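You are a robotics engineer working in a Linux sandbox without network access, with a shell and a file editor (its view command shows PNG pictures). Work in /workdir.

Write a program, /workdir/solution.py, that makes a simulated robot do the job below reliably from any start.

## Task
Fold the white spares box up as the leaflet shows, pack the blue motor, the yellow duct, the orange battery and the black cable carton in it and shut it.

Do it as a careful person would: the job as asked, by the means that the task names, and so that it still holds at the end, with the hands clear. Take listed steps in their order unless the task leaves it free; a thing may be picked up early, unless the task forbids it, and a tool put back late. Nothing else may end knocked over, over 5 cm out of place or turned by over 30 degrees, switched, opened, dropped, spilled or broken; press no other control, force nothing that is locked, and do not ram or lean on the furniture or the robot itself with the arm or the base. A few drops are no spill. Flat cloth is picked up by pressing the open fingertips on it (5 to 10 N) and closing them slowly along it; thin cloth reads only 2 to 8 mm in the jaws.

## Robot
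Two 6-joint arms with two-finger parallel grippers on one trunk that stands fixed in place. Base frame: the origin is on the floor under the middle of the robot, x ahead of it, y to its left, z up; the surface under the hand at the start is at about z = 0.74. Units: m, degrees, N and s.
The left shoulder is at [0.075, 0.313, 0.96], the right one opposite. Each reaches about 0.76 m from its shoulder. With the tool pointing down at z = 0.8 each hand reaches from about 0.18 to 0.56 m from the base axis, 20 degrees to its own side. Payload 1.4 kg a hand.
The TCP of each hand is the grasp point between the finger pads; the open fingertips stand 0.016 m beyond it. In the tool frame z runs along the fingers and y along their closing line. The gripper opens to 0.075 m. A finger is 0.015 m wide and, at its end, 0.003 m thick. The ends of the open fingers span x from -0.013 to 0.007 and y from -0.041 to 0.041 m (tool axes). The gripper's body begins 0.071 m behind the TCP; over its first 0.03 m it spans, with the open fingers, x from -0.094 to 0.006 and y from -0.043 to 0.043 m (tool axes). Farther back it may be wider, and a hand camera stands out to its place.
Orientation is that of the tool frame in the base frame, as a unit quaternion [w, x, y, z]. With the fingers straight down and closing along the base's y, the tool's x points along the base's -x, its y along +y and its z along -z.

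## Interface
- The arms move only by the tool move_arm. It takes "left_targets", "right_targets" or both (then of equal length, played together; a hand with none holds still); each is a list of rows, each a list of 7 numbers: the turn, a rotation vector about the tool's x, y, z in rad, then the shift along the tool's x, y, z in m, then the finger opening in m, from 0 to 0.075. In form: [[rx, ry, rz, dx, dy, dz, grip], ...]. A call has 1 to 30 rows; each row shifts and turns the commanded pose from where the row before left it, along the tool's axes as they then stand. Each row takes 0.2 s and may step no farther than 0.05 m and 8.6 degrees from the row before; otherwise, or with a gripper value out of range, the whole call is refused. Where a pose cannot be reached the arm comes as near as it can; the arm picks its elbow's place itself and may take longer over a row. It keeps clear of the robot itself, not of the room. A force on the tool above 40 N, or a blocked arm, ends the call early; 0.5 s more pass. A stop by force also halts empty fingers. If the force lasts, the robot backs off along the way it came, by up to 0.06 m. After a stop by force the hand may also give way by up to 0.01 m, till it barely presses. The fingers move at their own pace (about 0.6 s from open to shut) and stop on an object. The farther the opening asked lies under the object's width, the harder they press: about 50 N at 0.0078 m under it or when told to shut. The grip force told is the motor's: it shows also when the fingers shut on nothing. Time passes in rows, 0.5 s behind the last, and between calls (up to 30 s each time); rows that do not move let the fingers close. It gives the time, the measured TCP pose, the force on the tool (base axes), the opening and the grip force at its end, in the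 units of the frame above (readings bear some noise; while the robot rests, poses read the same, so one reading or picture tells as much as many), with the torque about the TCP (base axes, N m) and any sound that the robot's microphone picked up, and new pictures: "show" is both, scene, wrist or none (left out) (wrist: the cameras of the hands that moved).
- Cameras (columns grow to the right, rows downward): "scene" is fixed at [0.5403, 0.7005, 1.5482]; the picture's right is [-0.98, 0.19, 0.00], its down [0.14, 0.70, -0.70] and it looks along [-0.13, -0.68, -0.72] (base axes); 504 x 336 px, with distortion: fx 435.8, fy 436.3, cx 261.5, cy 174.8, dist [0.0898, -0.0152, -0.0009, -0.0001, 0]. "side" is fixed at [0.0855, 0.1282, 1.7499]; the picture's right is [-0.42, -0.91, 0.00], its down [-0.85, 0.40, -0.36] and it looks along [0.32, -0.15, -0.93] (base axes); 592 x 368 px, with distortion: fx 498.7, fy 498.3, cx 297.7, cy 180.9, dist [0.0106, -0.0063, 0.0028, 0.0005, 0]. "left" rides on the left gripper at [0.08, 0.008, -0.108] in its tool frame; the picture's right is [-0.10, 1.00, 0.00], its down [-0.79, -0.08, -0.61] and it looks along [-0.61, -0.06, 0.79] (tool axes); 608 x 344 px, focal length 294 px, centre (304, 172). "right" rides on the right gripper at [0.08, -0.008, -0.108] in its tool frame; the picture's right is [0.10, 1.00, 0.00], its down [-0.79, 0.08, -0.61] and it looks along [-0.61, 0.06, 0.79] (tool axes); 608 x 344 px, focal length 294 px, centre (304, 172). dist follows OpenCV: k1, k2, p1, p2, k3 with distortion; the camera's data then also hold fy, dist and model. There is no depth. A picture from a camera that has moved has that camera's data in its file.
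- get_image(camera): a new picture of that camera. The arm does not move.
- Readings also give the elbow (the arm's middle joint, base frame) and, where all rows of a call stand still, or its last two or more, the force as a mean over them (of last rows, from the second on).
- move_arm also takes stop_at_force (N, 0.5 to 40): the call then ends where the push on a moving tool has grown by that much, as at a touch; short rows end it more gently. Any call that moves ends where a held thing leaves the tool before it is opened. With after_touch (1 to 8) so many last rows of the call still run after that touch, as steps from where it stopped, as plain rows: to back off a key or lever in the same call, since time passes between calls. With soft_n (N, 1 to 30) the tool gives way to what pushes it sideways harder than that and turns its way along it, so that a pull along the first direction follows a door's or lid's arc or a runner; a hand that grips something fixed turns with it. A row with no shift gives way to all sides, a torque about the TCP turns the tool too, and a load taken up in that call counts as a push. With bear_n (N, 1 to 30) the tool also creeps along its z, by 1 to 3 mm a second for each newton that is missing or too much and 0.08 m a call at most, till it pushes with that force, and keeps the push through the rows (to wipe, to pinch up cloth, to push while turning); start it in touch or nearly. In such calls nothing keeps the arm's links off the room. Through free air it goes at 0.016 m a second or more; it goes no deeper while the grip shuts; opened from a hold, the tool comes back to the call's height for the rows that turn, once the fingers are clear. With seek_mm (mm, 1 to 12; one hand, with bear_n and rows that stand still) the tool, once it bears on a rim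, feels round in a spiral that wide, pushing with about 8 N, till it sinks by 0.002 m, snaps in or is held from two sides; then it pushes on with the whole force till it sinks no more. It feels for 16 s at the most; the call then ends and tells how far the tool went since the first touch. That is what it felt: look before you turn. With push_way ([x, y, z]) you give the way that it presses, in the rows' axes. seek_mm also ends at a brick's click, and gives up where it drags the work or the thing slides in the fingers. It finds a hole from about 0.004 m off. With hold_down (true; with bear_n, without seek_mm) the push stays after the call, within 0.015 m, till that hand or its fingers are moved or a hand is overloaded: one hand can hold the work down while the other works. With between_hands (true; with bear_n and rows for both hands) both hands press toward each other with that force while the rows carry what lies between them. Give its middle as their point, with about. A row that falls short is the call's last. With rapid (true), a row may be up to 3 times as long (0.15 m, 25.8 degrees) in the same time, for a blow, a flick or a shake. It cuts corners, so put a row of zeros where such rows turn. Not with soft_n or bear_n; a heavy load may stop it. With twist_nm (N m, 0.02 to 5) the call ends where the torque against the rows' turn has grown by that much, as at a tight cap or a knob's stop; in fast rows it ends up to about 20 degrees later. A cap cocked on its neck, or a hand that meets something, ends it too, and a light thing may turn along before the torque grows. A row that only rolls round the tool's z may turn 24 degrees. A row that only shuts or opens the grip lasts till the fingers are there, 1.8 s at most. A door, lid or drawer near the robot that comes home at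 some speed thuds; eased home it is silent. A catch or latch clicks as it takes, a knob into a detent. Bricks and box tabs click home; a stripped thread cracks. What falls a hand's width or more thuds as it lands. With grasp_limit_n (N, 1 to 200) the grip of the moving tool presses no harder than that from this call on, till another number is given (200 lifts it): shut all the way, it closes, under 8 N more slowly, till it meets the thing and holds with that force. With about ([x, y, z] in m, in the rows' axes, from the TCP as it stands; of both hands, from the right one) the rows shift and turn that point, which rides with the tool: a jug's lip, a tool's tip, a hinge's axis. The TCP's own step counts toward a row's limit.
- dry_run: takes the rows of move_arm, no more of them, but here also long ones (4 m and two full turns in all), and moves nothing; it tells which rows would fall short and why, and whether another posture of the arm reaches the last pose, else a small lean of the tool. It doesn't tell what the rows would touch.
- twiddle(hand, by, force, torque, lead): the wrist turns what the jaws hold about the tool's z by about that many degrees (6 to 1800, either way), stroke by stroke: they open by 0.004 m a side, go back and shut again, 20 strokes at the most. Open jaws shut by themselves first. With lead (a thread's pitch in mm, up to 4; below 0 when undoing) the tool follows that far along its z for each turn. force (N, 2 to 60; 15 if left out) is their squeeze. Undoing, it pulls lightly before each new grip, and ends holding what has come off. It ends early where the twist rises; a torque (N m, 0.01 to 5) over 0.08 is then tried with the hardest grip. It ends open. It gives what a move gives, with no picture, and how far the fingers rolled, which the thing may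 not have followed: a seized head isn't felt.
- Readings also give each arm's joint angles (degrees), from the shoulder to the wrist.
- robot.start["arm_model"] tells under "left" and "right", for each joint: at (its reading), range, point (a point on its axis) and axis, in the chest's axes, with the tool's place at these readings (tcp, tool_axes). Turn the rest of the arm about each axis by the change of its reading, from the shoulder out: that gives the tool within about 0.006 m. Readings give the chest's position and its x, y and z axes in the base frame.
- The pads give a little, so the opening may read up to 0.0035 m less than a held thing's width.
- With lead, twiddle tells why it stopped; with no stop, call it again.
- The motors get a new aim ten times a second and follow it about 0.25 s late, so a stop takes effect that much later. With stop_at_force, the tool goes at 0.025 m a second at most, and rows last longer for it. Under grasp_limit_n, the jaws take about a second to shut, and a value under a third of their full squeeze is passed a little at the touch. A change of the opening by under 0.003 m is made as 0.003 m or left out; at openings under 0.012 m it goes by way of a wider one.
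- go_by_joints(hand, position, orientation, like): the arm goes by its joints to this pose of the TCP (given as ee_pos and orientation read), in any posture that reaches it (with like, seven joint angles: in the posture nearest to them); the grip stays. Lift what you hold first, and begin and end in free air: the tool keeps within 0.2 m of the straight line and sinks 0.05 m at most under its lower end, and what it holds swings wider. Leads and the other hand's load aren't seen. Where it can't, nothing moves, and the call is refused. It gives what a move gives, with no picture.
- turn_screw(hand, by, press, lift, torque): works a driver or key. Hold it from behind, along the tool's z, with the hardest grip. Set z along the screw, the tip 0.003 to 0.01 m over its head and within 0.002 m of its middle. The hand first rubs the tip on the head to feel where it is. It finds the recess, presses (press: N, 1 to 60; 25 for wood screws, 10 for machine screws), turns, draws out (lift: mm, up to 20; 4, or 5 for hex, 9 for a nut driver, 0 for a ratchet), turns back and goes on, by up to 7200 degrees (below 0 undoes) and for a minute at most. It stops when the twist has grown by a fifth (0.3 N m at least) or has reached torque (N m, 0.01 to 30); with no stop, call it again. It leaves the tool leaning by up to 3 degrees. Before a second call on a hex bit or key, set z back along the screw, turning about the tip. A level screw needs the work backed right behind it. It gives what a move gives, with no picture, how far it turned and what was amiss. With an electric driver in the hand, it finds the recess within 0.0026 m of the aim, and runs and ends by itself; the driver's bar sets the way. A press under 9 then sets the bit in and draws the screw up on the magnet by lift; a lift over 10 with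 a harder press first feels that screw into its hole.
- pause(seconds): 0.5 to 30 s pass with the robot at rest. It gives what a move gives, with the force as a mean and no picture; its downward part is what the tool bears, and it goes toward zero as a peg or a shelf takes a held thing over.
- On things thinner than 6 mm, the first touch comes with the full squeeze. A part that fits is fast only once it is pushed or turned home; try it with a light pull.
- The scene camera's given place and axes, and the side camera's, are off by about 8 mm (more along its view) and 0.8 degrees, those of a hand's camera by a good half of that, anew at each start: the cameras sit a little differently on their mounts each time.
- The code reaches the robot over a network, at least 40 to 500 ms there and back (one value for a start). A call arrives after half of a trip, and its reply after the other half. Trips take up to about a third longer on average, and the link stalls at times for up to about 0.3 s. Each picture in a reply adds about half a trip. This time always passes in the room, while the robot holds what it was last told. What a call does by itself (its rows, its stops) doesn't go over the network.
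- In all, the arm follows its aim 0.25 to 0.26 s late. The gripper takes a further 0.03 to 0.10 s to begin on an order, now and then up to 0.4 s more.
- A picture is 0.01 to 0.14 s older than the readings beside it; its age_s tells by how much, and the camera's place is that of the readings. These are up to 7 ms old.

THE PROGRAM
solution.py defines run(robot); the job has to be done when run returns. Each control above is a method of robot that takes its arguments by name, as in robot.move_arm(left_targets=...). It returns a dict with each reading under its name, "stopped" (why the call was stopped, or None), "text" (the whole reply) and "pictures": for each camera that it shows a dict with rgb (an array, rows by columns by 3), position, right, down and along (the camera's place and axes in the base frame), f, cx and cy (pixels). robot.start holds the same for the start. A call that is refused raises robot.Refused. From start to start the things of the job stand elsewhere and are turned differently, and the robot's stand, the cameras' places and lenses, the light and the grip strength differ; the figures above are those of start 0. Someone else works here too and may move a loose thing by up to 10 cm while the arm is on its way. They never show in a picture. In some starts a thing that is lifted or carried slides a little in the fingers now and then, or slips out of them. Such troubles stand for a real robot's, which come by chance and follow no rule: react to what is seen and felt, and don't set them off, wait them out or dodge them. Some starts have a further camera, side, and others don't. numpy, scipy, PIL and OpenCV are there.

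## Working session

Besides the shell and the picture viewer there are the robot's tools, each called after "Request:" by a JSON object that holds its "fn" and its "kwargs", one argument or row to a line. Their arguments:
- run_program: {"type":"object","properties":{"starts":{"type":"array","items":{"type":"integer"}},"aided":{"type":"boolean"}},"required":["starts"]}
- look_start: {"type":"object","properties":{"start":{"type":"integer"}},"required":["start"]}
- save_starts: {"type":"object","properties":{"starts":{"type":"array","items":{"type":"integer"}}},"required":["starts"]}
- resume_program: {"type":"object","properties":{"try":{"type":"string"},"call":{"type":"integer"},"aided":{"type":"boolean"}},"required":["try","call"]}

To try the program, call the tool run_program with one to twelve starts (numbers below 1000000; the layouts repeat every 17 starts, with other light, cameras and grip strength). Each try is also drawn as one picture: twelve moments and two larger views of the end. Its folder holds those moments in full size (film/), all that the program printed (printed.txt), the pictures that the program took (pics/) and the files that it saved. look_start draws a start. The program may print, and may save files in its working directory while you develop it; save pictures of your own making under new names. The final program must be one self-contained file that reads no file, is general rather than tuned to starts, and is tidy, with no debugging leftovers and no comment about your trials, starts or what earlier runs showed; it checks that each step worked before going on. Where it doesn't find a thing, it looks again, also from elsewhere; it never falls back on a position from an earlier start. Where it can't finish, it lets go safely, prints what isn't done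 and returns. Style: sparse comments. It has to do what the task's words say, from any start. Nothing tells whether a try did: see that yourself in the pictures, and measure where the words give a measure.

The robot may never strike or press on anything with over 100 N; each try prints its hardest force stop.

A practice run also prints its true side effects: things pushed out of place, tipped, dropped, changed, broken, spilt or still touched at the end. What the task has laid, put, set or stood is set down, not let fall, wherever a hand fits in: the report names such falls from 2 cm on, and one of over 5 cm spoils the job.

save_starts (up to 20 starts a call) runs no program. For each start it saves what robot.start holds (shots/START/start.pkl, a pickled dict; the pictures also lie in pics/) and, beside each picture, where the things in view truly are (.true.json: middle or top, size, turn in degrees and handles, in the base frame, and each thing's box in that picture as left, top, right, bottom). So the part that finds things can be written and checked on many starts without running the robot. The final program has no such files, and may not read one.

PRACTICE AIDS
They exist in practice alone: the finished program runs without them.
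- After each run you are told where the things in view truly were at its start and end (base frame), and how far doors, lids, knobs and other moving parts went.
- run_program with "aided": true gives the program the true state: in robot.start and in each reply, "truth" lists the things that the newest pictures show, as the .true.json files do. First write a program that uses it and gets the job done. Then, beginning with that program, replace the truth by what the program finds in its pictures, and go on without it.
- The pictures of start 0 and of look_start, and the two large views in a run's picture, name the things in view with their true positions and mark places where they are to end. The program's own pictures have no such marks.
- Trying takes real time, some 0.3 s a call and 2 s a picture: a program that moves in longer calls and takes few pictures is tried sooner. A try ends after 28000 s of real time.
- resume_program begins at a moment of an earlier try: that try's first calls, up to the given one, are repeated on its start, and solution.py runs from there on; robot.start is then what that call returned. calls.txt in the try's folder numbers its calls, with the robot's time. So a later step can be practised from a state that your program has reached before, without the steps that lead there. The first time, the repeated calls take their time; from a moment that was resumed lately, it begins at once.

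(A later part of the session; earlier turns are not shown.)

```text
truly, at the end (base frame, m): white spares box middle [0.373, -0.033, 0.741], turned 14.0 degrees; blue motor middle [0.44, -0.017, 0.757], turned -43.0 degrees; white spares box inside top [0.372, -0.032, 0.743], turned 14.0 degrees; yellow duct middle [0.312, -0.045, 0.756], turned 40.0 degrees; black cable carton middle [0.391, -0.026, 0.752], turned 104.0 degrees; desk fan motor middle [0.36, 0.52, 0.778], turned -90.0 degrees; guard ring nut middle [0.36, 0.435, 0.746], turned -90.0 degrees; spinner nut middle [0.365, 0.355, 0.749], turned -90.0 degrees; front guard middle [0.515, 0.395, 0.767], turned -90.0 degrees; propeller middle [0.527, 0.565, 0.752], turned -75.0 degrees; desk fan base middle [0.445, 0.735, 0.769], turned -90.0 degrees; white spares box left front ear middle [0.313, -0.105, 0.761], turned to 89.5 degrees (shut 90.0, open 0.0)
truly, parts that move: white spares box right front ear turns from 90 (shut) to 0 (open) degrees: -0 at the start, -77.6 to 156.5 on the way, 89.5 at the end; white spares box right side turns from 90 (shut) to 0 (open) degrees: 0 at the start, -0.1 to 160.3 on the way, 91.8 at the end; white spares box front wall turns from 90 (shut) to 0 (open) degrees: -0 at the start, -0.1 to 90.8 on the way, 89.3 at the end; white spares box right back ear turns from 90 (shut) to 0 (open) degrees: 0 at the start, -77.6 to 164.1 on the way, 89.4 at the end; white spares box wall top turns from 90 (shut) to 0 (open) degrees: -0 at the start, -0.1 to 99 on the way, 87.8 at the end; white spares box right lid wing turns from 90 (shut) to 0 (open) degrees: 0 at the start, 0 to 157 on the way, 89.8 at the end; white spares box left front ear turns from 90 (shut) to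 0 (open) degrees: -0 at the start, -76.9 to 157.9 on the way, 89.5 at the end; white spares box left side turns from 90 (shut) to 0 (open) degrees: 0 at the start, -0.1 to 160.1 on the way, 91.8 at the end
Trying to pack the yellow duct: injected drop 130.
Trying to pack the blue motor: injected drop 0.
The box is folded, packed and shut.

start 93: the program ran to its end; ended at 1759 s after 1258 calls; force stops 4, the hardest at 40 N; side effects: none; picture: runs/081_start93/film.png
truly, at the start (base frame, m): white spares box middle [0.296, 0.027, 0.741], turned -80.0 degrees; blue motor middle [0.314, 0.23, 0.754], turned 98.0 degrees; white spares box inside top [0.298, 0.027, 0.743], turned -80.0 degrees; yellow duct middle [0.318, 0.329, 0.753], turned 74.0 degrees; orange battery middle [0.524, -0.238, 0.75], turned 112.0 degrees; black cable carton middle [0.323, -0.209, 0.749], turned 122.0 degrees; white spares box right side middle [0.318, -0.094, 0.741], turned to 0.0 degrees (shut 90.0, open 0.0); white spares box right back ear middle [0.396, -0.079, 0.741], turned to 0.0 degrees (shut 90.0, open 0.0); white spares box right front ear middle [0.238, -0.108, 0.741], turned to 0.0 degrees (shut 90.0, open 0.0); white spares box back wall middle [0.375, 0.041, 0.741], turned to -0.0 degrees (shut 90.0, open 0.0); white spares box left side middle [0.275, 0.147, 0.741], turned to 0.0 degrees (shut 90.0, open 0.0); white spares box front wall middle [0.218, 0.013, 0.741], turned to -0.0 degrees (shut 90.0, open 0.0); white spares box left back ear middle [0.353, 0.16, 0.741], turned to 0.0 degrees (shut 90.0, open 0.0); white spares box right lid wing middle [0.47, -0.056, 0.741], turned to 0.0 degrees (shut 90.0, open 0.0); white spares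 box wall top middle [0.194, 0.008, 0.741], turned to -0.0 degrees (shut 90.0, open 0.0); white spares box inner wall middle [0.171, 0.004, 0.741], turned to -0.0 degrees (shut 90.0, open 0.0)
truly, at the end (base frame, m): white spares box middle [0.412, -0.04, 0.741], turned -18.0 degrees; blue motor middle [0.362, 0.405, 0.754], turned 132.0 degrees; white spares box inside top [0.413, -0.038, 0.743], turned -18.0 degrees; yellow duct middle [0.318, 0.329, 0.753], turned 74.0 degrees; orange battery middle [0.524, -0.238, 0.75], turned 112.0 degrees; black cable carton middle [0.323, -0.209, 0.749], turned 122.0 degrees; spinner nut middle [0.315, 0.455, 0.749], turned -90.0 degrees; guard ring nut middle [0.31, 0.535, 0.746], turned -90.0 degrees; desk fan motor middle [0.31, 0.62, 0.778], turned -90.0 degrees; front guard middle [0.465, 0.495, 0.767], turned -90.0 degrees; propeller middle [0.477, 0.665, 0.752], turned -75.0 degrees; white spares box left lid wing middle [0.355, 0.144, 0.742], turned to 0.5 degrees (shut 90.0, open 0.0); desk fan base middle [0.395, 0.835, 0.769], turned -90.0 degrees
truly, parts that move: white spares box right side turns from 90 (shut) to 0 (open) degrees: 0 at the start, -0.1 to 159.9 on the way, 90.4 at the end; white spares box right back ear turns from 90 (shut) to 0 (open) degrees: 0 at the start, -76.4 to 164.4 on the way, 91.4 at the end; white spares box right front ear turns from 90 (shut) to 0 (open) degrees: 0 at the start, -76.4 to 158 on the way, 89.5 at the end; white spares box back wall turns from 90 (shut) to 0 (open) degrees: -0 at the start, -0.5 to 8.2 on the way, 0.1 at the end; white spares box left side turns from 90 (shut) to 0 (open) degrees: 0 at the start, -0.1 to 160.2 on the way, 91.1 at the end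; white spares box front wall turns from 90 (shut) to 0 (open) degrees: -0 at the start, -0.1 to 90.8 on the way, 89.3 at the end; white spares box left back ear turns from 90 (shut) to 0 (open) degrees: 0 at the start, -77.1 to 168.9 on the way, 93.7 at the end; white spares box right lid wing turns from 90 (shut) to 0 (open) degrees: 0 at the start, 0 to 1.6 on the way, 0.6 at the end
Trying to fold in the ears of the right side: stopped in row 2 (right hand): the held thing left the tool; the commanded pose is now the measured one.
Trying to roll in the front wall: the inner wall will not go down.
Trying to roll in the front wall: stopped in row 11 (right hand): the arm was blocked; the commanded pose is now the measured one.
Trying to roll in the front wall: the box is not where it was.
Not done: roll in the front wall, raise the lid, fold the left wing, fold the right wing, fold the flap, pack the black cable carton, pack the orange battery, pack the yellow duct, pack the blue motor, shut the lid.

start 95: the program ran to its end; ended at 191 s after 145 calls; force stops 0; side effects: none; picture: runs/081_start95/film.png
truly, at the start (base frame, m): white spares box middle [0.258, -0.127, 0.741], turned -90.0 degrees; blue motor middle [0.496, 0.023, 0.754], turned -42.0 degrees; white spares box inside top [0.259, -0.127, 0.743], turned -90.0 degrees; yellow duct middle [0.46, 0.225, 0.753], turned 76.0 degrees; orange battery middle [0.43, -0.344, 0.75], turned -67.0 degrees; black cable carton middle [0.338, -0.335, 0.749], turned 120.0 degrees; spinner nut middle [0.265, 0.355, 0.749], turned -90.0 degrees; front guard middle [0.415, 0.395, 0.767], turned -90.0 degrees; guard ring nut middle [0.26, 0.435, 0.746], turned -90.0 degrees; white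 spares box right side middle [0.257, -0.249, 0.741], turned to 0.0 degrees (shut 90.0, open 0.0); white spares box right back ear middle [0.336, -0.249, 0.741], turned to 0.0 degrees (shut 90.0, open 0.0); propeller middle [0.427, 0.565, 0.752], turned -75.0 degrees; white spares box right front ear middle [0.175, -0.248, 0.741], turned to 0.0 degrees (shut 90.0, open 0.0); white spares box right lid wing middle [0.413, -0.24, 0.741], turned to 0.0 degrees (shut 90.0, open 0.0); white spares box back wall middle [0.337, -0.128, 0.741], turned to -0.0 degrees (shut 90.0, open 0.0); white spares box front wall middle [0.178, -0.126, 0.741], turned to -0.0 degrees (shut 90.0, open 0.0)
truly, at the end (base frame, m): white spares box middle [0.258, -0.127, 0.741], turned -90.0 degrees; blue motor middle [0.496, 0.023, 0.754], turned -42.0 degrees; white spares box inside top [0.259, -0.127, 0.743], turned -90.0 degrees; yellow duct middle [0.46, 0.225, 0.753], turned 76.0 degrees; orange battery middle [0.43, -0.344, 0.75], turned -67.0 degrees; black cable carton middle [0.338, -0.335, 0.749], turned 120.0 degrees; guard ring nut middle [0.26, 0.435, 0.746], turned -90.0 degrees; spinner nut middle [0.265, 0.355, 0.749], turned -90.0 degrees; front guard middle [0.415, 0.395, 0.767], turned -90.0 degrees; propeller middle [0.427, 0.565, 0.752], turned -75.0 degrees; white spares box right side middle [0.257, -0.249, 0.741], turned to 0.0 degrees (shut 90.0, open 0.0); white spares box right front ear middle [0.175, -0.248, 0.741], turned to 0.0 degrees (shut 90.0, open 0.0); white spares box right back ear middle [0.336, -0.249, 0.741], turned to 0.0 degrees (shut 90.0, open 0.0); desk fan base middle [0.345, 0.735, 0.769], turned -90.0 degrees; white spares box right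 lid wing middle [0.413, -0.24, 0.741], turned to 0.0 degrees (shut 90.0, open 0.0); white spares box front wall middle [0.178, -0.126, 0.741], turned to -0.0 degrees (shut 90.0, open 0.0)
truly, parts that move: white spares box right side turns from 90 (shut) to 0 (open) degrees: 0 at the start, 0 to 0 on the way, 0 at the end; white spares box right back ear turns from 90 (shut) to 0 (open) degrees: 0 at the start, 0 to 0 on the way, 0 at the end; white spares box right front ear turns from 90 (shut) to 0 (open) degrees: 0 at the start, 0 to 0 on the way, 0 at the end; white spares box right lid wing turns from 90 (shut) to 0 (open) degrees: 0 at the start, 0 to 0 on the way, 0 at the end; white spares box back wall turns from 90 (shut) to 0 (open) degrees: -0 at the start, -0 to -0 on the way, -0 at the end; white spares box front wall turns from 90 (shut) to 0 (open) degrees: -0 at the start, -0 to -0 on the way, -0 at the end
Trying to find the box and the parts: the flat box is not to be seen.
Trying to find the box and the parts: the flat box is not to be seen.
Trying to find the box and the parts: the flat box is not to be seen.
Trying to find the box and the parts: the flat box is not to be seen.
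Trying to find the box and the parts: the flat box is not to be seen.
Trying to find the box and the parts: the flat box is not to be seen.
Trying to find the box and the parts: the flat box is not to be seen.
Trying to find the box and the parts: the flat box is not to be seen.
Trying to find the box and the parts: the flat box is not to be seen.
Trying to find the box and the parts: the flat box is not to be seen.
Trying to find the box and the parts: the flat box is not to be seen.
Trying to find the box and the parts: the flat box is not to be seen.
Trying to find the box and the parts: the flat box is not to be seen.
Trying to find the box and the parts: the flat box is not to be seen.
Trying to find the box and the parts: the flat box is not to be seen.
Trying to find the box and the parts: the flat box is not to be seen.
Trying to find the box and the parts: the flat box is not to be seen.
Trying to find the box and the parts: the flat box is not to be seen.
Trying to find the box and the parts: the flat box is not to be seen.
Trying to find the box and the parts: the flat box is not to be seen.
Trying to find the box and the parts: the flat box is not to be seen.
Trying to find the box and the parts: the flat box is not to be seen.
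Trying to find the box and the parts: the flat box is not to be seen.
Trying to find the box and the parts: the flat box is not to be seen.
Not done: find the box and the parts, make room, raise the sides, fold in the ears of the left side, fold in the ears of the right side, roll in the front wall, raise the lid, fold the left wing, fold the right wing, fold the flap, pack the black cable carton, pack the orange battery, pack the yellow duct, pack the blue motor, shut the lid.

start 96: the program ran to its end; ended at 1019 s after 752 calls; force stops 0; side effects: kit pack was dropped, not set down; orange battery was let fall 5 cm into its place; picture: runs/081_start96/film.png
truly, at the start (base frame, m): white spares box middle [0.32, -0.127, 0.741], turned -119.0 degrees; blue motor middle [0.306, 0.129, 0.754], turned -38.0 degrees; white spares box inside top [0.321, -0.128, 0.743], turned -119.0 degrees; yellow duct middle [0.416, 0.148, 0.753], turned -115.0 degrees; orange battery middle [0.329, -0.433, 0.75], turned -28.0 degrees; black cable carton middle [0.28, -0.331, 0.749], turned 15.0 degrees; white spares box left front ear middle [0.308, 0.019, 0.741], turned to -0.0 degrees (shut 90.0, open 0.0); white spares box left side middle [0.379, -0.02, 0.741], turned to 0.0 degrees (shut 90.0, open 0.0); white spares box wall top middle [0.229, -0.077, 0.741], turned to -0.0 degrees (shut 90.0, open 0.0); white spares box inner wall middle [0.209, -0.066, 0.741], turned to -0.0 degrees (shut 90.0, open 0.0); white spares box front wall middle [0.25, -0.088, 0.741], turned to -0.0 degrees (shut 90.0, open 0.0); white spares box right side middle [0.261, -0.234, 0.741], turned to 0.0 degrees (shut 90.0, open 0.0); white spares box right back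 ear middle [0.33, -0.272, 0.741], turned to 0.0 degrees (shut 90.0, open 0.0); white spares box left back ear middle [0.448, -0.058, 0.741], turned to 0.0 degrees (shut 90.0, open 0.0); white spares box right front ear middle [0.19, -0.194, 0.741], turned to -0.0 degrees (shut 90.0, open 0.0); white spares box right lid wing middle [0.403, -0.301, 0.741], turned to 0.0 degrees (shut 90.0, open 0.0)
truly, at the end (base frame, m): white spares box middle [0.361, -0.036, 0.741], turned 15.0 degrees; blue motor middle [0.302, -0.054, 0.757], turned -68.0 degrees; white spares box inside top [0.36, -0.034, 0.743], turned 15.0 degrees; black cable carton middle [0.379, -0.029, 0.752], turned 105.0 degrees; desk fan motor middle [0.31, 0.47, 0.778], turned -90.0 degrees; guard ring nut middle [0.31, 0.385, 0.746], turned -90.0 degrees; spinner nut middle [0.315, 0.305, 0.749], turned -90.0 degrees; propeller middle [0.477, 0.515, 0.752], turned -75.0 degrees; front guard middle [0.465, 0.345, 0.767], turned -90.0 degrees; desk fan base middle [0.395, 0.685, 0.769], turned -90.0 degrees; ballast weight middle [0.31, 0.81, 0.751], turned -86.0 degrees; white spares box left front ear middle [0.303, -0.11, 0.761], turned to 89.5 degrees (shut 90.0, open 0.0); ballast weight middle [0.31, 0.86, 0.751], turned -93.0 degrees; white spares box wall top middle [0.376, -0.09, 0.783], turned to 85.1 degrees (shut 90.0, open 0.0)
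truly, parts that move: white spares box left front ear turns from 90 (shut) to 0 (open) degrees: -0 at the start, -75.3 to 157.8 on the way, 89.5 at the end; white spares box left side turns from 90 (shut) to 0 (open) degrees: 0 at the start, -0.1 to 159.7 on the way, 91.1 at the end; white spares box wall top turns from 90 (shut) to 0 (open) degrees: -0 at the start, -0.2 to 98.6 on the way, 85.1 at the end; white spares box inner wall turns from 90 (shut) to 0 (open) degrees: -0 at the start, -0 to 109.6 on the way, 93.8 at the end; white spares box front wall turns from 90 (shut) to 0 (open) degrees: -0 at the start, -0 to 90.8 on the way, 89.3 at the end; white spares box right side turns from 90 (shut) to 0 (open) degrees: 0 at the start, -0.1 to 159.9 on the way, 90.7 at the end; white spares box right back ear turns from 90 (shut) to 0 (open) degrees: 0 at the start, -76.1 to 167.2 on the way, 89.3 at the end; white spares box left back ear turns from 90 (shut) to 0 (open) degrees: 0 at the start, -75.2 to 166.5 on the way, 89.4 at the end
Trying to raise the sides: the left side still lies flat.
Trying to pack the black cable carton: injected drop 130.
Trying to pack the orange battery: injected drop 12.
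The box is folded, packed and shut.

start 97: the program ran to its end; ended at 1565 s after 1213 calls; force stops 1, the hardest at 40 N; side effects: blue motor was let fall 4 cm into its place; picture: runs/081_start97/film.png
truly, at the start (base frame, m): white spares box middle [0.355, -0.009, 0.741], turned -116.0 degrees; blue motor middle [0.295, 0.239, 0.754], turned -1.0 degrees; white spares box inside top [0.357, -0.01, 0.743], turned -116.0 degrees; yellow duct middle [0.56, 0.128, 0.753], turned 32.0 degrees; orange battery middle [0.317, -0.175, 0.75], turned 159.0 degrees; black cable carton middle [0.337, -0.254, 0.749], turned 131.0 degrees; white spares box right back ear middle [0.374, -0.153, 0.741], turned to 0.0 degrees (shut 90.0, open 0.0); white spares box right side middle [0.302, -0.119, 0.741], turned to 0.0 degrees (shut 90.0, open 0.0); white spares box right lid wing middle [0.448, -0.177, 0.741], turned to 0.0 degrees (shut 90.0, open 0.0); white spares box back wall middle [0.427, -0.043, 0.741], turned to -0.0 degrees (shut 90.0, open 0.0); white spares box right front ear middle [0.229, -0.084, 0.741], turned to -0.0 degrees (shut 90.0, open 0.0); white spares box left front ear middle [0.334, 0.136, 0.741], turned to -0.0 degrees (shut 90.0, open 0.0); white spares box lid middle [0.494, -0.075, 0.741], turned to -0.0 degrees (shut 90.0, open 0.0); white spares box left side middle [0.408, 0.101, 0.741], turned to 0.0 degrees (shut 90.0, open 0.0); white spares box inner wall middle [0.24, 0.046, 0.741], turned to 0.0 degrees (shut 90.0, open 0.0); white spares box wall top middle [0.261, 0.036, 0.741], turned to -0.0 degrees (shut 90.0, open 0.0)
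truly, at the end (base frame, m): white spares box middle [0.345, 0.049, 0.741], turned -68.0 degrees; blue motor middle [0.323, 0.096, 0.768], turned 16.0 degrees; white spares box inside top [0.346, 0.05, 0.743], turned -68.0 degrees; yellow duct middle [0.368, -0.009, 0.756], turned -18.0 degrees; orange battery middle [0.318, 0.057, 0.777], turned -156.0 degrees; black cable carton middle [0.355, 0.029, 0.752], turned -157.0 degrees; spinner nut middle [0.315, 0.405, 0.749], turned -90.0 degrees; front guard middle [0.465, 0.445, 0.767], turned -90.0 degrees; propeller middle [0.477, 0.615, 0.752], turned -75.0 degrees; white spares box left lid wing middle [0.423, 0.184, 0.817], turned to 90.2 degrees (shut 90.0, open 0.0); white spares box left side middle [0.308, 0.143, 0.762], turned to 91.6 degrees (shut 90.0, open 0.0); desk fan base middle [0.395, 0.785, 0.769], turned -90.0 degrees; white spares box left back ear middle [0.366, 0.141, 0.761], turned to 94.3 degrees (shut 90.0, open 0.0); white spares box left front ear middle [0.265, 0.099, 0.761], turned to 89.5 degrees (shut 90.0, open 0.0)
truly, parts that move: white spares box right back ear turns from 90 (shut) to 0 (open) degrees: 0 at the start, -76.7 to 166.7 on the way, 93 at the end; white spares box right side turns from 90 (shut) to 0 (open) degrees: 0 at the start, -0.1 to 160.1 on the way, 90.3 at the end; white spares box right lid wing turns from 90 (shut) to 0 (open) degrees: 0 at the start, 0 to 156.3 on the way, 89.3 at the end; white spares box back wall turns from 90 (shut) to 0 (open) degrees: -0 at the start, -0.1 to 90.8 on the way, 38.5 at the end; white spares box right front ear turns from 90 (shut) to 0 (open) degrees: -0 at the start, -76.8 to 157.6 on the way, 89.5 at the end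; white spares box left front ear turns from 90 (shut) to 0 (open) degrees: -0 at the start, -75.9 to 157.1 on the way, 89.5 at the end; white spares box lid turns from 90 (shut) to 0 (open) degrees: -0 at the start, -0.2 to 18.8 on the way, 4.8 at the end; white spares box left side turns from 90 (shut) to 0 (open) degrees: 0 at the start, -0.1 to 159.8 on the way, 91.6 at the end
Trying to make room: the blue motor has moved.
Trying to roll in the front wall: the arm fell short.
Trying to pack the orange battery: injected drop 130.
Trying to pack the orange battery: the orange battery is not where it was.
Trying to pack the orange battery: the fingers missed the orange battery.
Trying to pack the orange battery: the orange battery is not where it was.
Trying to pack the blue motor: injected drop 25.
Trying to pack the blue motor: the blue motor has moved.
Trying to pack the blue motor: the blue motor has moved.
Trying to pack the blue motor: the blue motor has moved.
Trying to pack the blue motor: the blue motor is not where it was.
Trying to pack the blue motor: the blue motor is not where it was.
Trying to pack the blue motor: the blue motor is not where it was.
Trying to pack the blue motor: the blue motor is not where it was.
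Trying to pack the blue motor: the blue motor is not where it was.
Trying to pack the blue motor: the blue motor is not where it was.
Trying to pack the blue motor: the blue motor is not where it was.
Trying to pack the blue motor: the blue motor is not where it was.
Trying to pack the blue motor: the blue motor is not where it was.
Trying to pack the blue motor: the blue motor is not where it was.
Trying to pack the blue motor: the blue motor is not where it was.
Trying to pack the blue motor: the blue motor is not where it was.
Trying to pack the blue motor: the blue motor is not where it was.
Trying to pack the blue motor: the blue motor is not where it was.
Not done: pack the blue motor, shut the lid.

start 98: the program ran to its end; ended at 1182 s after 823 calls; force stops 0; side effects: orange battery was let fall 2 cm into its place; picture: runs/081_start98/film.png
truly, at the start (base frame, m): white spares box middle [0.365, 0.034, 0.741], turned -98.0 degrees; blue motor middle [0.445, 0.357, 0.754], turned -2.0 degrees; white spares box inside top [0.367, 0.034, 0.743], turned -98.0 degrees; yellow duct middle [0.388, 0.245, 0.753], turned -75.0 degrees; orange battery middle [0.396, -0.182, 0.75], turned -99.0 degrees; black cable carton middle [0.605, -0.148, 0.749], turned 174.0 degrees; white spares box left front ear middle [0.302, 0.166, 0.741], turned to -0.0 degrees (shut 90.0, open 0.0); white spares box left side middle [0.383, 0.155, 0.741], turned to 0.0 degrees (shut 90.0, open 0.0); white spares box left back ear middle [0.461, 0.143, 0.741], turned to 0.0 degrees (shut 90.0, open 0.0); white spares box front wall middle [0.286, 0.045, 0.741], turned to -0.0 degrees (shut 90.0, open 0.0); white spares box wall top middle [0.263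, 0.049, 0.741], turned to -0.0 degrees (shut 90.0, open 0.0); white spares box inner wall middle [0.239, 0.052, 0.741], turned to -0.0 degrees (shut 90.0, open 0.0); white spares box back wall middle [0.444, 0.022, 0.741], turned to -0.0 degrees (shut 90.0, open 0.0); white spares box left lid wing middle [0.536, 0.122, 0.741], turned to 0.0 degrees (shut 90.0, open 0.0); spinner nut middle [0.365, 0.455, 0.749], turned -90.0 degrees; white spares box lid middle [0.518, 0.011, 0.741], turned to -0.0 degrees (shut 90.0, open 0.0)
truly, at the end (base frame, m): white spares box middle [0.359, -0.027, 0.741], turned 13.0 degrees; white spares box inside top [0.358, -0.025, 0.743], turned 13.0 degrees; yellow duct middle [0.422, -0.01, 0.756], turned -85.0 degrees; orange battery middle [0.381, -0.022, 0.771], turned -75.0 degrees; black cable carton middle [0.379, -0.024, 0.752], turned -76.0 degrees; spinner nut middle [0.365, 0.455, 0.749], turned -90.0 degrees; guard ring nut middle [0.36, 0.535, 0.746], turned -90.0 degrees; front guard middle [0.515, 0.495, 0.767], turned -90.0 degrees; propeller middle [0.527, 0.665, 0.752], turned -75.0 degrees; white spares box left front ear middle [0.298, -0.099, 0.761], turned to 89.5 degrees (shut 90.0, open 0.0)
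truly, parts that move: white spares box left front ear turns from 90 (shut) to 0 (open) degrees: -0 at the start, -76.4 to 158.1 on the way, 89.5 at the end; white spares box left side turns from 90 (shut) to 0 (open) degrees: 0 at the start, -0.1 to 159.9 on the way, 91.6 at the end; white spares box left back ear turns from 90 (shut) to 0 (open) degrees: 0 at the start, -76.3 to 168.9 on the way, 89.5 at the end; white spares box front wall turns from 90 (shut) to 0 (open) degrees: -0 at the start, -0.1 to 90.8 on the way, 89.3 at the end; white spares box wall top turns from 90 (shut) to 0 (open) degrees: -0 at the start, -0 to 99 on the way, 84.1 at the end; white spares box inner wall turns from 90 (shut) to 0 (open) degrees: -0 at the start, -0 to 110.2 on the way, 94.8 at the end; white spares box back wall turns from 90 (shut) to 0 (open) degrees: -0 at the start, -0.2 to 90.9 on the way, 86.8 at the end; white spares box left lid wing turns from 90 (shut) to 0 (open) degrees: 0 at the start, 0 to 154.7 on the way, 89.6 at the end
Trying to make room: the yellow duct has moved.
Trying to pack the black cable carton: injected drop 45.
Trying to pack the orange battery: injected drop 45.
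The box is folded, packed and shut.

start 99: the program ran to its end; ended at 1513 s after 943 calls; force stops 0; side effects: none; picture: runs/081_start99/film.png
truly, at the start (base frame, m): white spares box middle [0.359, -0.051, 0.741], turned -95.0 degrees; blue motor middle [0.519, 0.168, 0.754], turned 50.0 degrees; white spares box inside top [0.361, -0.051, 0.743], turned -95.0 degrees; yellow duct middle [0.458, 0.278, 0.753], turned -168.0 degrees; orange battery middle [0.441, -0.258, 0.75], turned 21.0 degrees; black cable carton middle [0.346, -0.259, 0.749], turned -139.0 degrees; white spares box left front ear middle [0.289, 0.078, 0.741], turned to -0.0 degrees (shut 90.0, open 0.0); white spares box left side middle [0.371, 0.071, 0.741], turned to 0.0 degrees (shut 90.0, open 0.0); white spares box right front ear middle [0.267, -0.165, 0.741], turned to -0.0 degrees (shut 90.0, open 0.0); white spares box right side middle [0.348, -0.173, 0.741], turned to 0.0 degrees (shut 90.0, open 0.0); white spares box left back ear middle [0.449, 0.063, 0.741], turned to 0.0 degrees (shut 90.0, open 0.0); white spares box front wall middle [0.28, -0.044, 0.741], turned to -0.0 degrees (shut 90.0, open 0.0); white spares box wall top middle [0.256, -0.041, 0.741], turned to -0.0 degrees (shut 90.0, open 0.0); white spares box inner wall middle [0.233, -0.039, 0.741], turned to 0.0 degrees (shut 90.0, open 0.0); white spares box right back ear middle [0.426, -0.18, 0.741], turned to 0.0 degrees (shut 90.0, open 0.0); white spares box back wall middle [0.439, -0.059, 0.741], turned to -0.0 degrees (shut 90.0, open 0.0)
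truly, at the end (base frame, m): white spares box middle [0.444, -0.04, 0.742], turned 2.0 degrees; blue motor middle [0.352, 0.341, 0.754], turned 74.0 degrees; white spares box inside top [0.444, -0.038, 0.743], turned 2.0 degrees; yellow duct middle [0.512, 0.311, 0.753], turned -164.0 degrees; orange battery middle [0.417, -0.312, 0.75], turned -3.0 degrees; black cable carton middle [0.322, -0.296, 0.749], turned 180.0 degrees; guard ring nut middle [0.31, 0.485, 0.746], turned -90.0 degrees; desk fan motor middle [0.31, 0.57, 0.778], turned -90.0 degrees; spinner nut middle [0.315, 0.405, 0.749], turned -90.0 degrees; front guard middle [0.465, 0.445, 0.767], turned -90.0 degrees; propeller middle [0.477, 0.615, 0.752], turned -75.0 degrees; desk fan base middle [0.395, 0.785, 0.769], turned -90.0 degrees; white spares box lid flap middle [0.437, 0.185, 0.742], turned to 0.0 degrees (shut 90.0, open 0.0); white spares box left lid wing middle [0.327, 0.113, 0.742], turned to 0.8 degrees (shut 90.0, open 0.0); white spares box left front ear middle [0.37, -0.099, 0.762], turned to 88.2 degrees (shut 90.0, open 0.0); white spares box wall top middle [0.447, -0.129, 0.772], turned to 55.4 degrees (shut 90.0, open 0.0)
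truly, parts that move: white spares box left front ear turns from 90 (shut) to 0 (open) degrees: -0 at the start, -73.2 to 158 on the way, 88.2 at the end; white spares box left side turns from 90 (shut) to 0 (open) degrees: 0 at the start, -0.1 to 159.2 on the way, 89.2 at the end; white spares box right front ear turns from 90 (shut) to 0 (open) degrees: -0 at the start, -77.1 to 158.4 on the way, 92 at the end; white spares box right side turns from 90 (shut) to 0 (open) degrees: 0 at the start, -0.1 to 160.1 on the way, 91.5 at the end; white spares box left back ear turns from 90 (shut) to 0 (open) degrees: 0 at the start, -73.2 to 166.3 on the way, 93 at the end; white spares box front wall turns from 90 (shut) to 0 (open) degrees: -0 at the start, -0.1 to 90.8 on the way, 41.3 at the end; white spares box wall top turns from 90 (shut) to 0 (open) degrees: -0 at the start, -0.3 to 98.3 on the way, 55.4 at the end; white spares box inner wall turns from 90 (shut) to 0 (open) degrees: 0 at the start, 0 to 110.3 on the way, 62.3 at the end
Trying to roll in the front wall: injected early.
Trying to roll in the front wall: the inner wall will not go down.
Trying to roll in the front wall: the inner wall will not go down.
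Trying to roll in the front wall: the inner wall will not go down.
Trying to roll in the front wall: the inner wall will not go down.
Trying to roll in the front wall: the inner wall will not go down.
Trying to roll in the front wall: the inner wall will not go down.
Trying to roll in the front wall: the inner wall will not go down.
Trying to roll in the front wall: the inner wall will not go down.
Trying to roll in the front wall: the inner wall will not go down.
Trying to roll in the front wall: the inner wall will not go down.
Trying to roll in the front wall: the inner wall will not go down.
Trying to roll in the front wall: the inner wall will not go down.
Trying to roll in the front wall: the inner wall will not go down.
Trying to roll in the front wall: the inner wall will not go down.
Trying to roll in the front wall: the inner wall will not go down.
Not done: roll in the front wall, raise the lid, fold the left wing, fold the right wing, fold the flap, pack the black cable carton, pack the orange battery, pack the yellow duct, pack the blue motor, shut the lid.

start 100: the program ran to its end; ended at 1809 s after 1097 calls; force stops 1, the hardest at 40 N; side effects: kit duct was dropped, not set down; yellow duct was let fall 5 cm into its place; picture: runs/081_start100/film.png
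truly, at the start (base frame, m): white spares box middle [0.467, -0.028, 0.741], turned -1.0 degrees; blue motor middle [0.296, 0.02, 0.754], turned -57.0 degrees; white spares box inside top [0.467, -0.026, 0.743], turned -1.0 degrees; yellow duct middle [0.303, 0.237, 0.753], turned -42.0 degrees; orange battery middle [0.42, -0.284, 0.75], turned 102.0 degrees; black cable carton middle [0.599, -0.272, 0.749], turned 42.0 degrees; white spares box left back ear middle [0.346, 0.054, 0.741], turned to 0.0 degrees (shut 90.0, open 0.0); white spares box left lid wing middle [0.358, 0.131, 0.741], turned to 0.0 degrees (shut 90.0, open 0.0); white spares box left side middle [0.344, -0.025, 0.741], turned to 0.0 degrees (shut 90.0, open 0.0); white spares box back wall middle [0.468, 0.052, 0.741], turned to -0.0 degrees (shut 90.0, open 0.0); white spares box lid middle [0.47, 0.127, 0.741], turned to -0.0 degrees (shut 90.0, open 0.0); white spares box left front ear middle [0.343, -0.107, 0.741], turned to -0.0 degrees (shut 90.0, open 0.0); white spares box lid flap middle [0.471, 0.197, 0.741], turned to 0.0 degrees (shut 90.0, open 0.0); white spares box inner wall middle [0.464, -0.155, 0.741], turned to 0.0 degrees (shut 90.0, open 0.0); white spares box wall top middle [0.464, -0.131, 0.741], turned to -0.0 degrees (shut 90.0, open 0.0); white spares box front wall middle [0.465, -0.107, 0.741], turned to -0.0 degrees (shut 90.0, open 0.0)
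truly, at the end (base frame, m): white spares box middle [0.348, 0.031, 0.741], turned -89.0 degrees; blue motor middle [0.388, 0.389, 0.754], turned 9.0 degrees; white spares box inside top [0.35, 0.031, 0.743], turned -89.0 degrees; yellow duct middle [0.35, -0.041, 0.756], turned -100.0 degrees; orange battery middle [0.347, 0.007, 0.771], turned 167.0 degrees; black cable carton middle [0.351, 0.011, 0.752], turned 1.0 degrees; spinner nut middle [0.365, 0.455, 0.749], turned -90.0 degrees; desk fan motor middle [0.36, 0.62, 0.778], turned -90.0 degrees; front guard middle [0.515, 0.495, 0.767], turned -90.0 degrees; propeller middle [0.527, 0.665, 0.752], turned -75.0 degrees; white spares box left side middle [0.346, 0.133, 0.762], turned to 89.5 degrees (shut 90.0, open 0.0); white spares box left front ear middle [0.291, 0.106, 0.762], turned to 89.5 degrees (shut 90.0, open 0.0); white spares box left lid wing middle [0.468, 0.131, 0.817], turned to 90.8 degrees (shut 90.0, open 0.0)
truly, parts that move: white spares box left back ear turns from 90 (shut) to 0 (open) degrees: 0 at the start, -72.4 to 157.8 on the way, 90.5 at the end; white spares box left lid wing turns from 90 (shut) to 0 (open) degrees: 0 at the start, 0 to 156.9 on the way, 90.8 at the end; white spares box left side turns from 90 (shut) to 0 (open) degrees: 0 at the start, -0.1 to 158.9 on the way, 89.5 at the end; white spares box back wall turns from 90 (shut) to 0 (open) degrees: -0 at the start, -0.2 to 90.7 on the way, 39 at the end; white spares box lid turns from 90 (shut) to 0 (open) degrees: -0 at the start, -0.2 to 17.9 on the way, 4.2 at the end; white spares box left front ear turns from 90 (shut) to 0 (open) degrees: -0 at the start, -72.4 to 166.7 on the way, 89.5 at the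 end; white spares box lid flap turns from 90 (shut) to 0 (open) degrees: 0 at the start, -11.7 to 109.9 on the way, 55.9 at the end; white spares box inner wall turns from 90 (shut) to 0 (open) degrees: 0 at the start, 0 to 109.9 on the way, 94.5 at the end
Trying to pack the orange battery: injected drop 45.
Trying to pack the yellow duct: injected drop 0.
Trying to pack the yellow duct: the yellow duct is not where it was.
Trying to pack the yellow duct: the yellow duct has moved.
Trying to pack the yellow duct: the yellow duct has moved.
Trying to pack the yellow duct: the yellow duct is not where it was.
Trying to pack the yellow duct: the yellow duct is not where it was.
Trying to pack the yellow duct: the yellow duct has moved.
Trying to pack the yellow duct: the yellow duct is not where it was.
Trying to pack the yellow duct: the yellow duct is not where it was.
Trying to pack the yellow duct: the yellow duct is not where it was.
Trying to pack the yellow duct: the yellow duct is not where it was.
Trying to pack the yellow duct: the yellow duct is not where it was.
Trying to pack the yellow duct: the yellow duct is not where it was.
Trying to pack the yellow duct: the yellow duct is not where it was.
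Trying to pack the yellow duct: the yellow duct is not where it was.
Trying to pack the yellow duct: the yellow duct is not where it was.
Trying to pack the yellow duct: the yellow duct is not where it was.
Trying to pack the yellow duct: the yellow duct is not where it was.
Not done: pack the yellow duct, pack the blue motor, shut the lid.
```

```bash
cd /workdir; python3 release.py; grep -c "inject" solution.py; for s in 85 87 89 90 91 93 95 96 97 98 99 100; do echo "$s: $(grep -m1 '^inject' runs/081_start$s/log.txt) | $(grep '^==' runs/081_start$s/log.txt | awk '{printf "%s@%d ", $4, $2}')"; done
```

```text
undefined set()
2098 lines; longest 156
0
85: inject {'blue motor': 25, 'orange battery': 130}  | 1@104 2@161 3@327 4@464 5@532 6@681 7@754 8@842 9@927 10@1002 11@1070 12@1177 13@1217 14@1404 
87: inject {'yellow duct': 0, 'black cable carton': 130}  | 1@85 2@170 3@371 4@453 5@529 6@647 7@707 8@755 9@821 10@876 11@976 12@1002 
89: inject {'black cable carton': 25, 'orange battery': 12} early | 1@103 2@187 3@367 4@438 5@508 
90: inject {'black cable carton': 0, 'blue motor': 25} deaf | 1@94 2@215 3@403 
91: inject {'blue motor': 0, 'yellow duct': 130}  | 1@84 2@144 3@323 4@401 5@458 6@567 7@629 8@699 9@763 10@821 11@868 12@895 13@927 14@960 
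93: inject {'blue motor': 130, 'black cable carton': 0} deaf | 1@75 2@108 3@282 4@388 5@509 
95: inject {'orange battery': 45, 'yellow duct': 130} deaf | 
96: inject {'black cable carton': 130, 'orange battery': 12}  | 1@78 2@145 3@362 4@413 5@465 6@576 7@635 8@695 9@749 10@800 11@868 12@894 13@915 14@948 
97: inject {'blue motor': 25, 'orange battery': 130} deaf | 1@79 2@177 3@361 4@412 5@463 6@740 7@804 8@867 9@926 10@982 11@1027 12@1160 13@1184 
98: inject {'black cable carton': 45, 'orange battery': 45} deaf | 1@82 2@190 3@369 4@449 5@505 6@688 7@753 8@832 9@892 10@952 11@1025 12@1055 13@1083 14@1110 
99: inject {'orange battery': 12, 'black cable carton': 25} early | 1@79 2@178 3@313 4@384 5@484 
100: inject {'yellow duct': 0, 'orange battery': 45}  | 1@99 2@177 3@460 4@530 5@627 6@763 7@834 8@912 9@990 10@1062 11@1130 12@1171 
```

```bash
cd /workdir; awk '/stage 5/,/stage 6/' runs/081_start89/log.txt | cut -c1-190 | head -48; echo ------; awk '/stage 5/,/stage 6/' runs/081_start93/log.txt | cut -c1-190 | head -70
```

```text
== 508.3 stage 5 roll in the front wall | cpu 42
  508.3 move to [421.  20. -28.] swing (left left side -1 15)
  552.8 look [427.6  19.  -27.9] share 0.85 off [ 0.2 -1.2 -0. ] 
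  552.8 roll in the front wall 0.80
  577.6 pressed [-11.3  -7.5  -4.2]
  596.5 look [432.6  15.1 -27.8] share 0.85 off [-0.3 -0.1  0.1] LB 95/94 RB 96/94? FW 20/20 WT 2/1 IW -2/-0
  612.8 pressed [-7.6  4.  -1.5]
  619.8 scoop [-1.  76.6  7.5]
  625.1 curl [  0.4 -14.3  26.1] 34.3
  ! stopped 627.5 stopped in row 4 (right hand): the held thing left the tool; the commanded pose is now the measured one
  632.3 down [ -1.5 -11.1   3. ]
  636.4 squeezed [-1.3 -1.6  4.2] 8.4
>> Trying to roll in the front wall: injected early.
  652.4 look [433.6  15.4 -27.6] share 0.72 off [0.4 0.5 0.2] LB 96/94 RB 97/94? FW 52/52 WT 44/56 IW 75/63
  652.4 roll in the front wall 0.79
  680.0 pressed [-2.7  2.  -1.4]
  686.5 scoop [ 0.  -0.3 57.1]
  690.6 curl [ -1.7 -28.6  44.3] 34.1
  693.7 wide [ -0.5 -21.1  43.7]
  696.9 down [ -3.1 -13.1  42.2]
>> Trying to roll in the front wall: the inner wall will not go down.
  712.9 look [434.9  16.2 -27.4] share 0.77 off [1.2 1.9 0.5] LB 96/94 RB 97/94? FW 53/46 WT 11/57 IW 77/63
  712.9 roll in the front wall 0.79
  740.1 pressed [-3.3  1.9 -1.4]
  744.0 scoop [ 0.8 10.6 66.6]
  748.6 curl [  0.2 -15.6  43.7] 33.6
  752.2 wide [ -1.3 -15.3  43.1]
  755.3 down [-0.4 -9.  41.7]
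>> Trying to roll in the front wall: the inner wall will not go down.
  771.2 look [433.3  14.4 -27.4] share 0.76 off [1.  0.9 0.5] LF 87/91? RF 89/92 LB 96/94 RB 97/94? FW 41/45 WT 75/57 IW 18/63
  771.2 move to [344.  20. -18.] swing (right left side -1 15)
  829.0 look [351.   20.3 -18.6] share 0.69 off [0.9 0.7 0.2] LF 87/91? LB 97/94 RB 97/94? FW 42/45 WT 76/57 IW 19/63
  829.0 roll in the front wall 0.90
  843.1 pressed [-4.9  5.3  0.6]
  845.8 scoop [ 0.6 19.  61.8]
  850.0 curl [ -0.7 -22.   44.7] 34.3
  853.6 wide [ -1.3 -17.6  43.7]
  856.8 down [ 0.4 -9.2 40.6]
>> Trying to roll in the front wall: the inner wall will not go down.
  872.4 look [349.8  19.9 -18.7] share 0.74 off [-0.1 -0.   0.2] LF 85/91? LB 97/94 RB 97/94? FW 42/43 WT 49/57 IW 72/63
  872.4 roll in the front wall 0.90
  897.2 pressed [-5.1  4.3  0.5]
  902.5 scoop [ 0.3  5.8 56.2]
  907.2 curl [ -2.9 -25.9  44.8] 33.6
  910.3 wide [ -2.8 -20.   44.2]
  913.4 down [ -1.8 -10.   39.8]
>> Trying to roll in the front wall: the inner wall will not go down.
  928.8 look [350.4  20.3 -18.6] share 0.72 off [-0.   1.5  0.2] LF 85/91? LB 98/94 RB 97/94? FW 48/46 WT 46/57 IW 73/63
------
== 509.3 stage 5 roll in the front wall | cpu 51
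  509.3 move to [410.  20. -18.] swing (right right side 1 15)
  532.4 look [406.7  23.6 -17.5] share 0.82 off [-1.  -0.   0.2] 
  532.4 roll in the front wall 1
  548.0 pressed [-5.  -6.8 -1.6]
  562.7 look [417.2  18.8 -17.5] share 0.80 off [-1.   1.2  0.2] LB 95/94 RB 94/92? FW 19/19 WT 1/1 IW 0/0
  572.4 pressed [-4.5  4.8 -0.5]
  577.0 scoop [-0.9 76.4  5.5]
  ! stopped 582.5 stopped in row 21 (right hand): the held thing left the tool; the commanded pose is now the measured one
  585.3 curl [  2.1 -11.9  21.7] 34.7
  ! stopped 587.1 stopped in row 4 (right hand): the held thing left the tool; the commanded pose is now the measured one
  591.4 down [-2.1 -7.1  4.1]
  594.1 squeezed [-2.5  2.8  4.9] 8.4
  597.6 light [  4.2 -60.1  16.1] 9.6
  599.3 latch [  4.7 -61.6  15.1] 9.9
  ! 600.5 heard: click, click
  600.5 latch [  6.3 -62.7   5.2] 9.3
  608.5 pressed [ 1.8 -4.  -2.2]
  612.8 ADRIFT left [-0.2 -0.5 -2.   3.3 -1.8 -0. ]
  617.1 look [414.9  12.6 -18.4] share 0.79 off [-0.3  1.3  0.3] LB 95/94 RB 95/92? FW 84/89 WT 95/95 IW 91/84
  617.1 roll in the front wall 1
  635.4 pressed [-2.7  3.9 -0.8]
  639.2 scoop [  1.2 -15.9  52.5]
  639.2 curl [  1.2 -15.9  52.5] 44.0
  641.2 wide [ 4.9 -6.6  4.9]
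  643.4 down [  4.7 -10.2   4.2]
  646.1 squeezed [ 4.  -1.3  4.8] 8.4
  649.6 light [ -1.2 -56.6  14.5] 9.0
  651.4 latch [  0.5 -58.8  15. ] 9.0
  652.5 latch [  0.2 -58.8  14.8] 9.0
  653.8 latch [ -2.8 -61.6   7.2] 9.6
  658.5 light [ -1.1 -56.2  16.1] 9.3
  660.2 latch [  1.  -58.4  16.6] 9.3
  661.4 latch [  2.7 -59.4   5.5] 9.6
  665.9 light [  3.5 -57.5  14.9] 9.3
  667.7 latch [  4.4 -59.1  12.2] 9.6
  668.8 latch [  5.7 -59.8   5.2] 9.0
  677.8 look [414.2  12.  -18.3] share 0.76 off [-0.8  0.4  0.4] LB 96/94 RB 95/92? FW 95/89 WT -2/90 IW 52/89
  677.8 roll in the front wall 1
  697.6 pressed [-1.9  3.9 -0.9]
  700.9 scoop [  0.1 -17.8  73.9]
  704.5 curl [  1.1 -13.9   8. ] 34.7
  707.3 down [ -1.2 -11.2   4.3]
  710.0 squeezed [ 0.  -1.8  4.8] 8.7
  713.3 light [  1.4 -56.4  17.4] 9.0
  715.1 latch [  2.6 -58.1  18. ] 9.0
  716.4 latch [  2.3 -58.1  16.6] 9.3
  717.7 latch [  0.8 -61.2   0.7] 9.0
  722.4 light [  3.4 -55.8  16.1] 9.0
  724.2 latch [  6.3 -59.2  16.9] 9.0
  725.3 latch [  2.9 -59.5  15.5] 9.0
  726.5 latch [  3.2 -62.4  11.4] 9.0
  731.4 light [  2.6 -56.8  17. ] 9.3
  733.1 latch [  4.5 -58.7  17.6] 9.3
  734.3 latch [  4.1 -58.8   8.8] 9.3
  735.5 latch [  5.3 -63.6   1.1] 9.3
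  744.5 look [413.7  10.4 -18.2] share 0.77 off [-0.4  1.  -0.5] RF 86/90 LB 96/94 RB 94/92? FW 95/89 WT -2/88 IW 51/91
  744.5 move to [388.  48. -18.] swing (left front wall 1 15)
  778.4 look [391.8  50.7 -17.4] share 0.77 off [-0.3  1.5  0.3] RF 86/90? FW 95/89 WT -2/85 IW 51/94
  778.4 roll in the front wall 1
  786.4 pressed [-3.1  3.6 -0.7]
  789.0 scoop [ -0.2 -18.2  72.9]
  792.6 curl [  0.3 -12.7   7.9] 34.4
  794.9 down [ -1.8 -10.9   4.2]
  797.6 squeezed [-1.3 -1.3  4.7] 8.4
  800.9 light [  2.5 -57.   15.9] 9.3
  802.7 latch [  3.5 -58.1   8.4] 9.6
  803.9 latch [  5.5 -59.4   5.2] 9.3
  808.5 light [  5.6 -57.7  13.7] 8.7
  810.3 latch [  8.6 -59.8  14.2] 8.7
```

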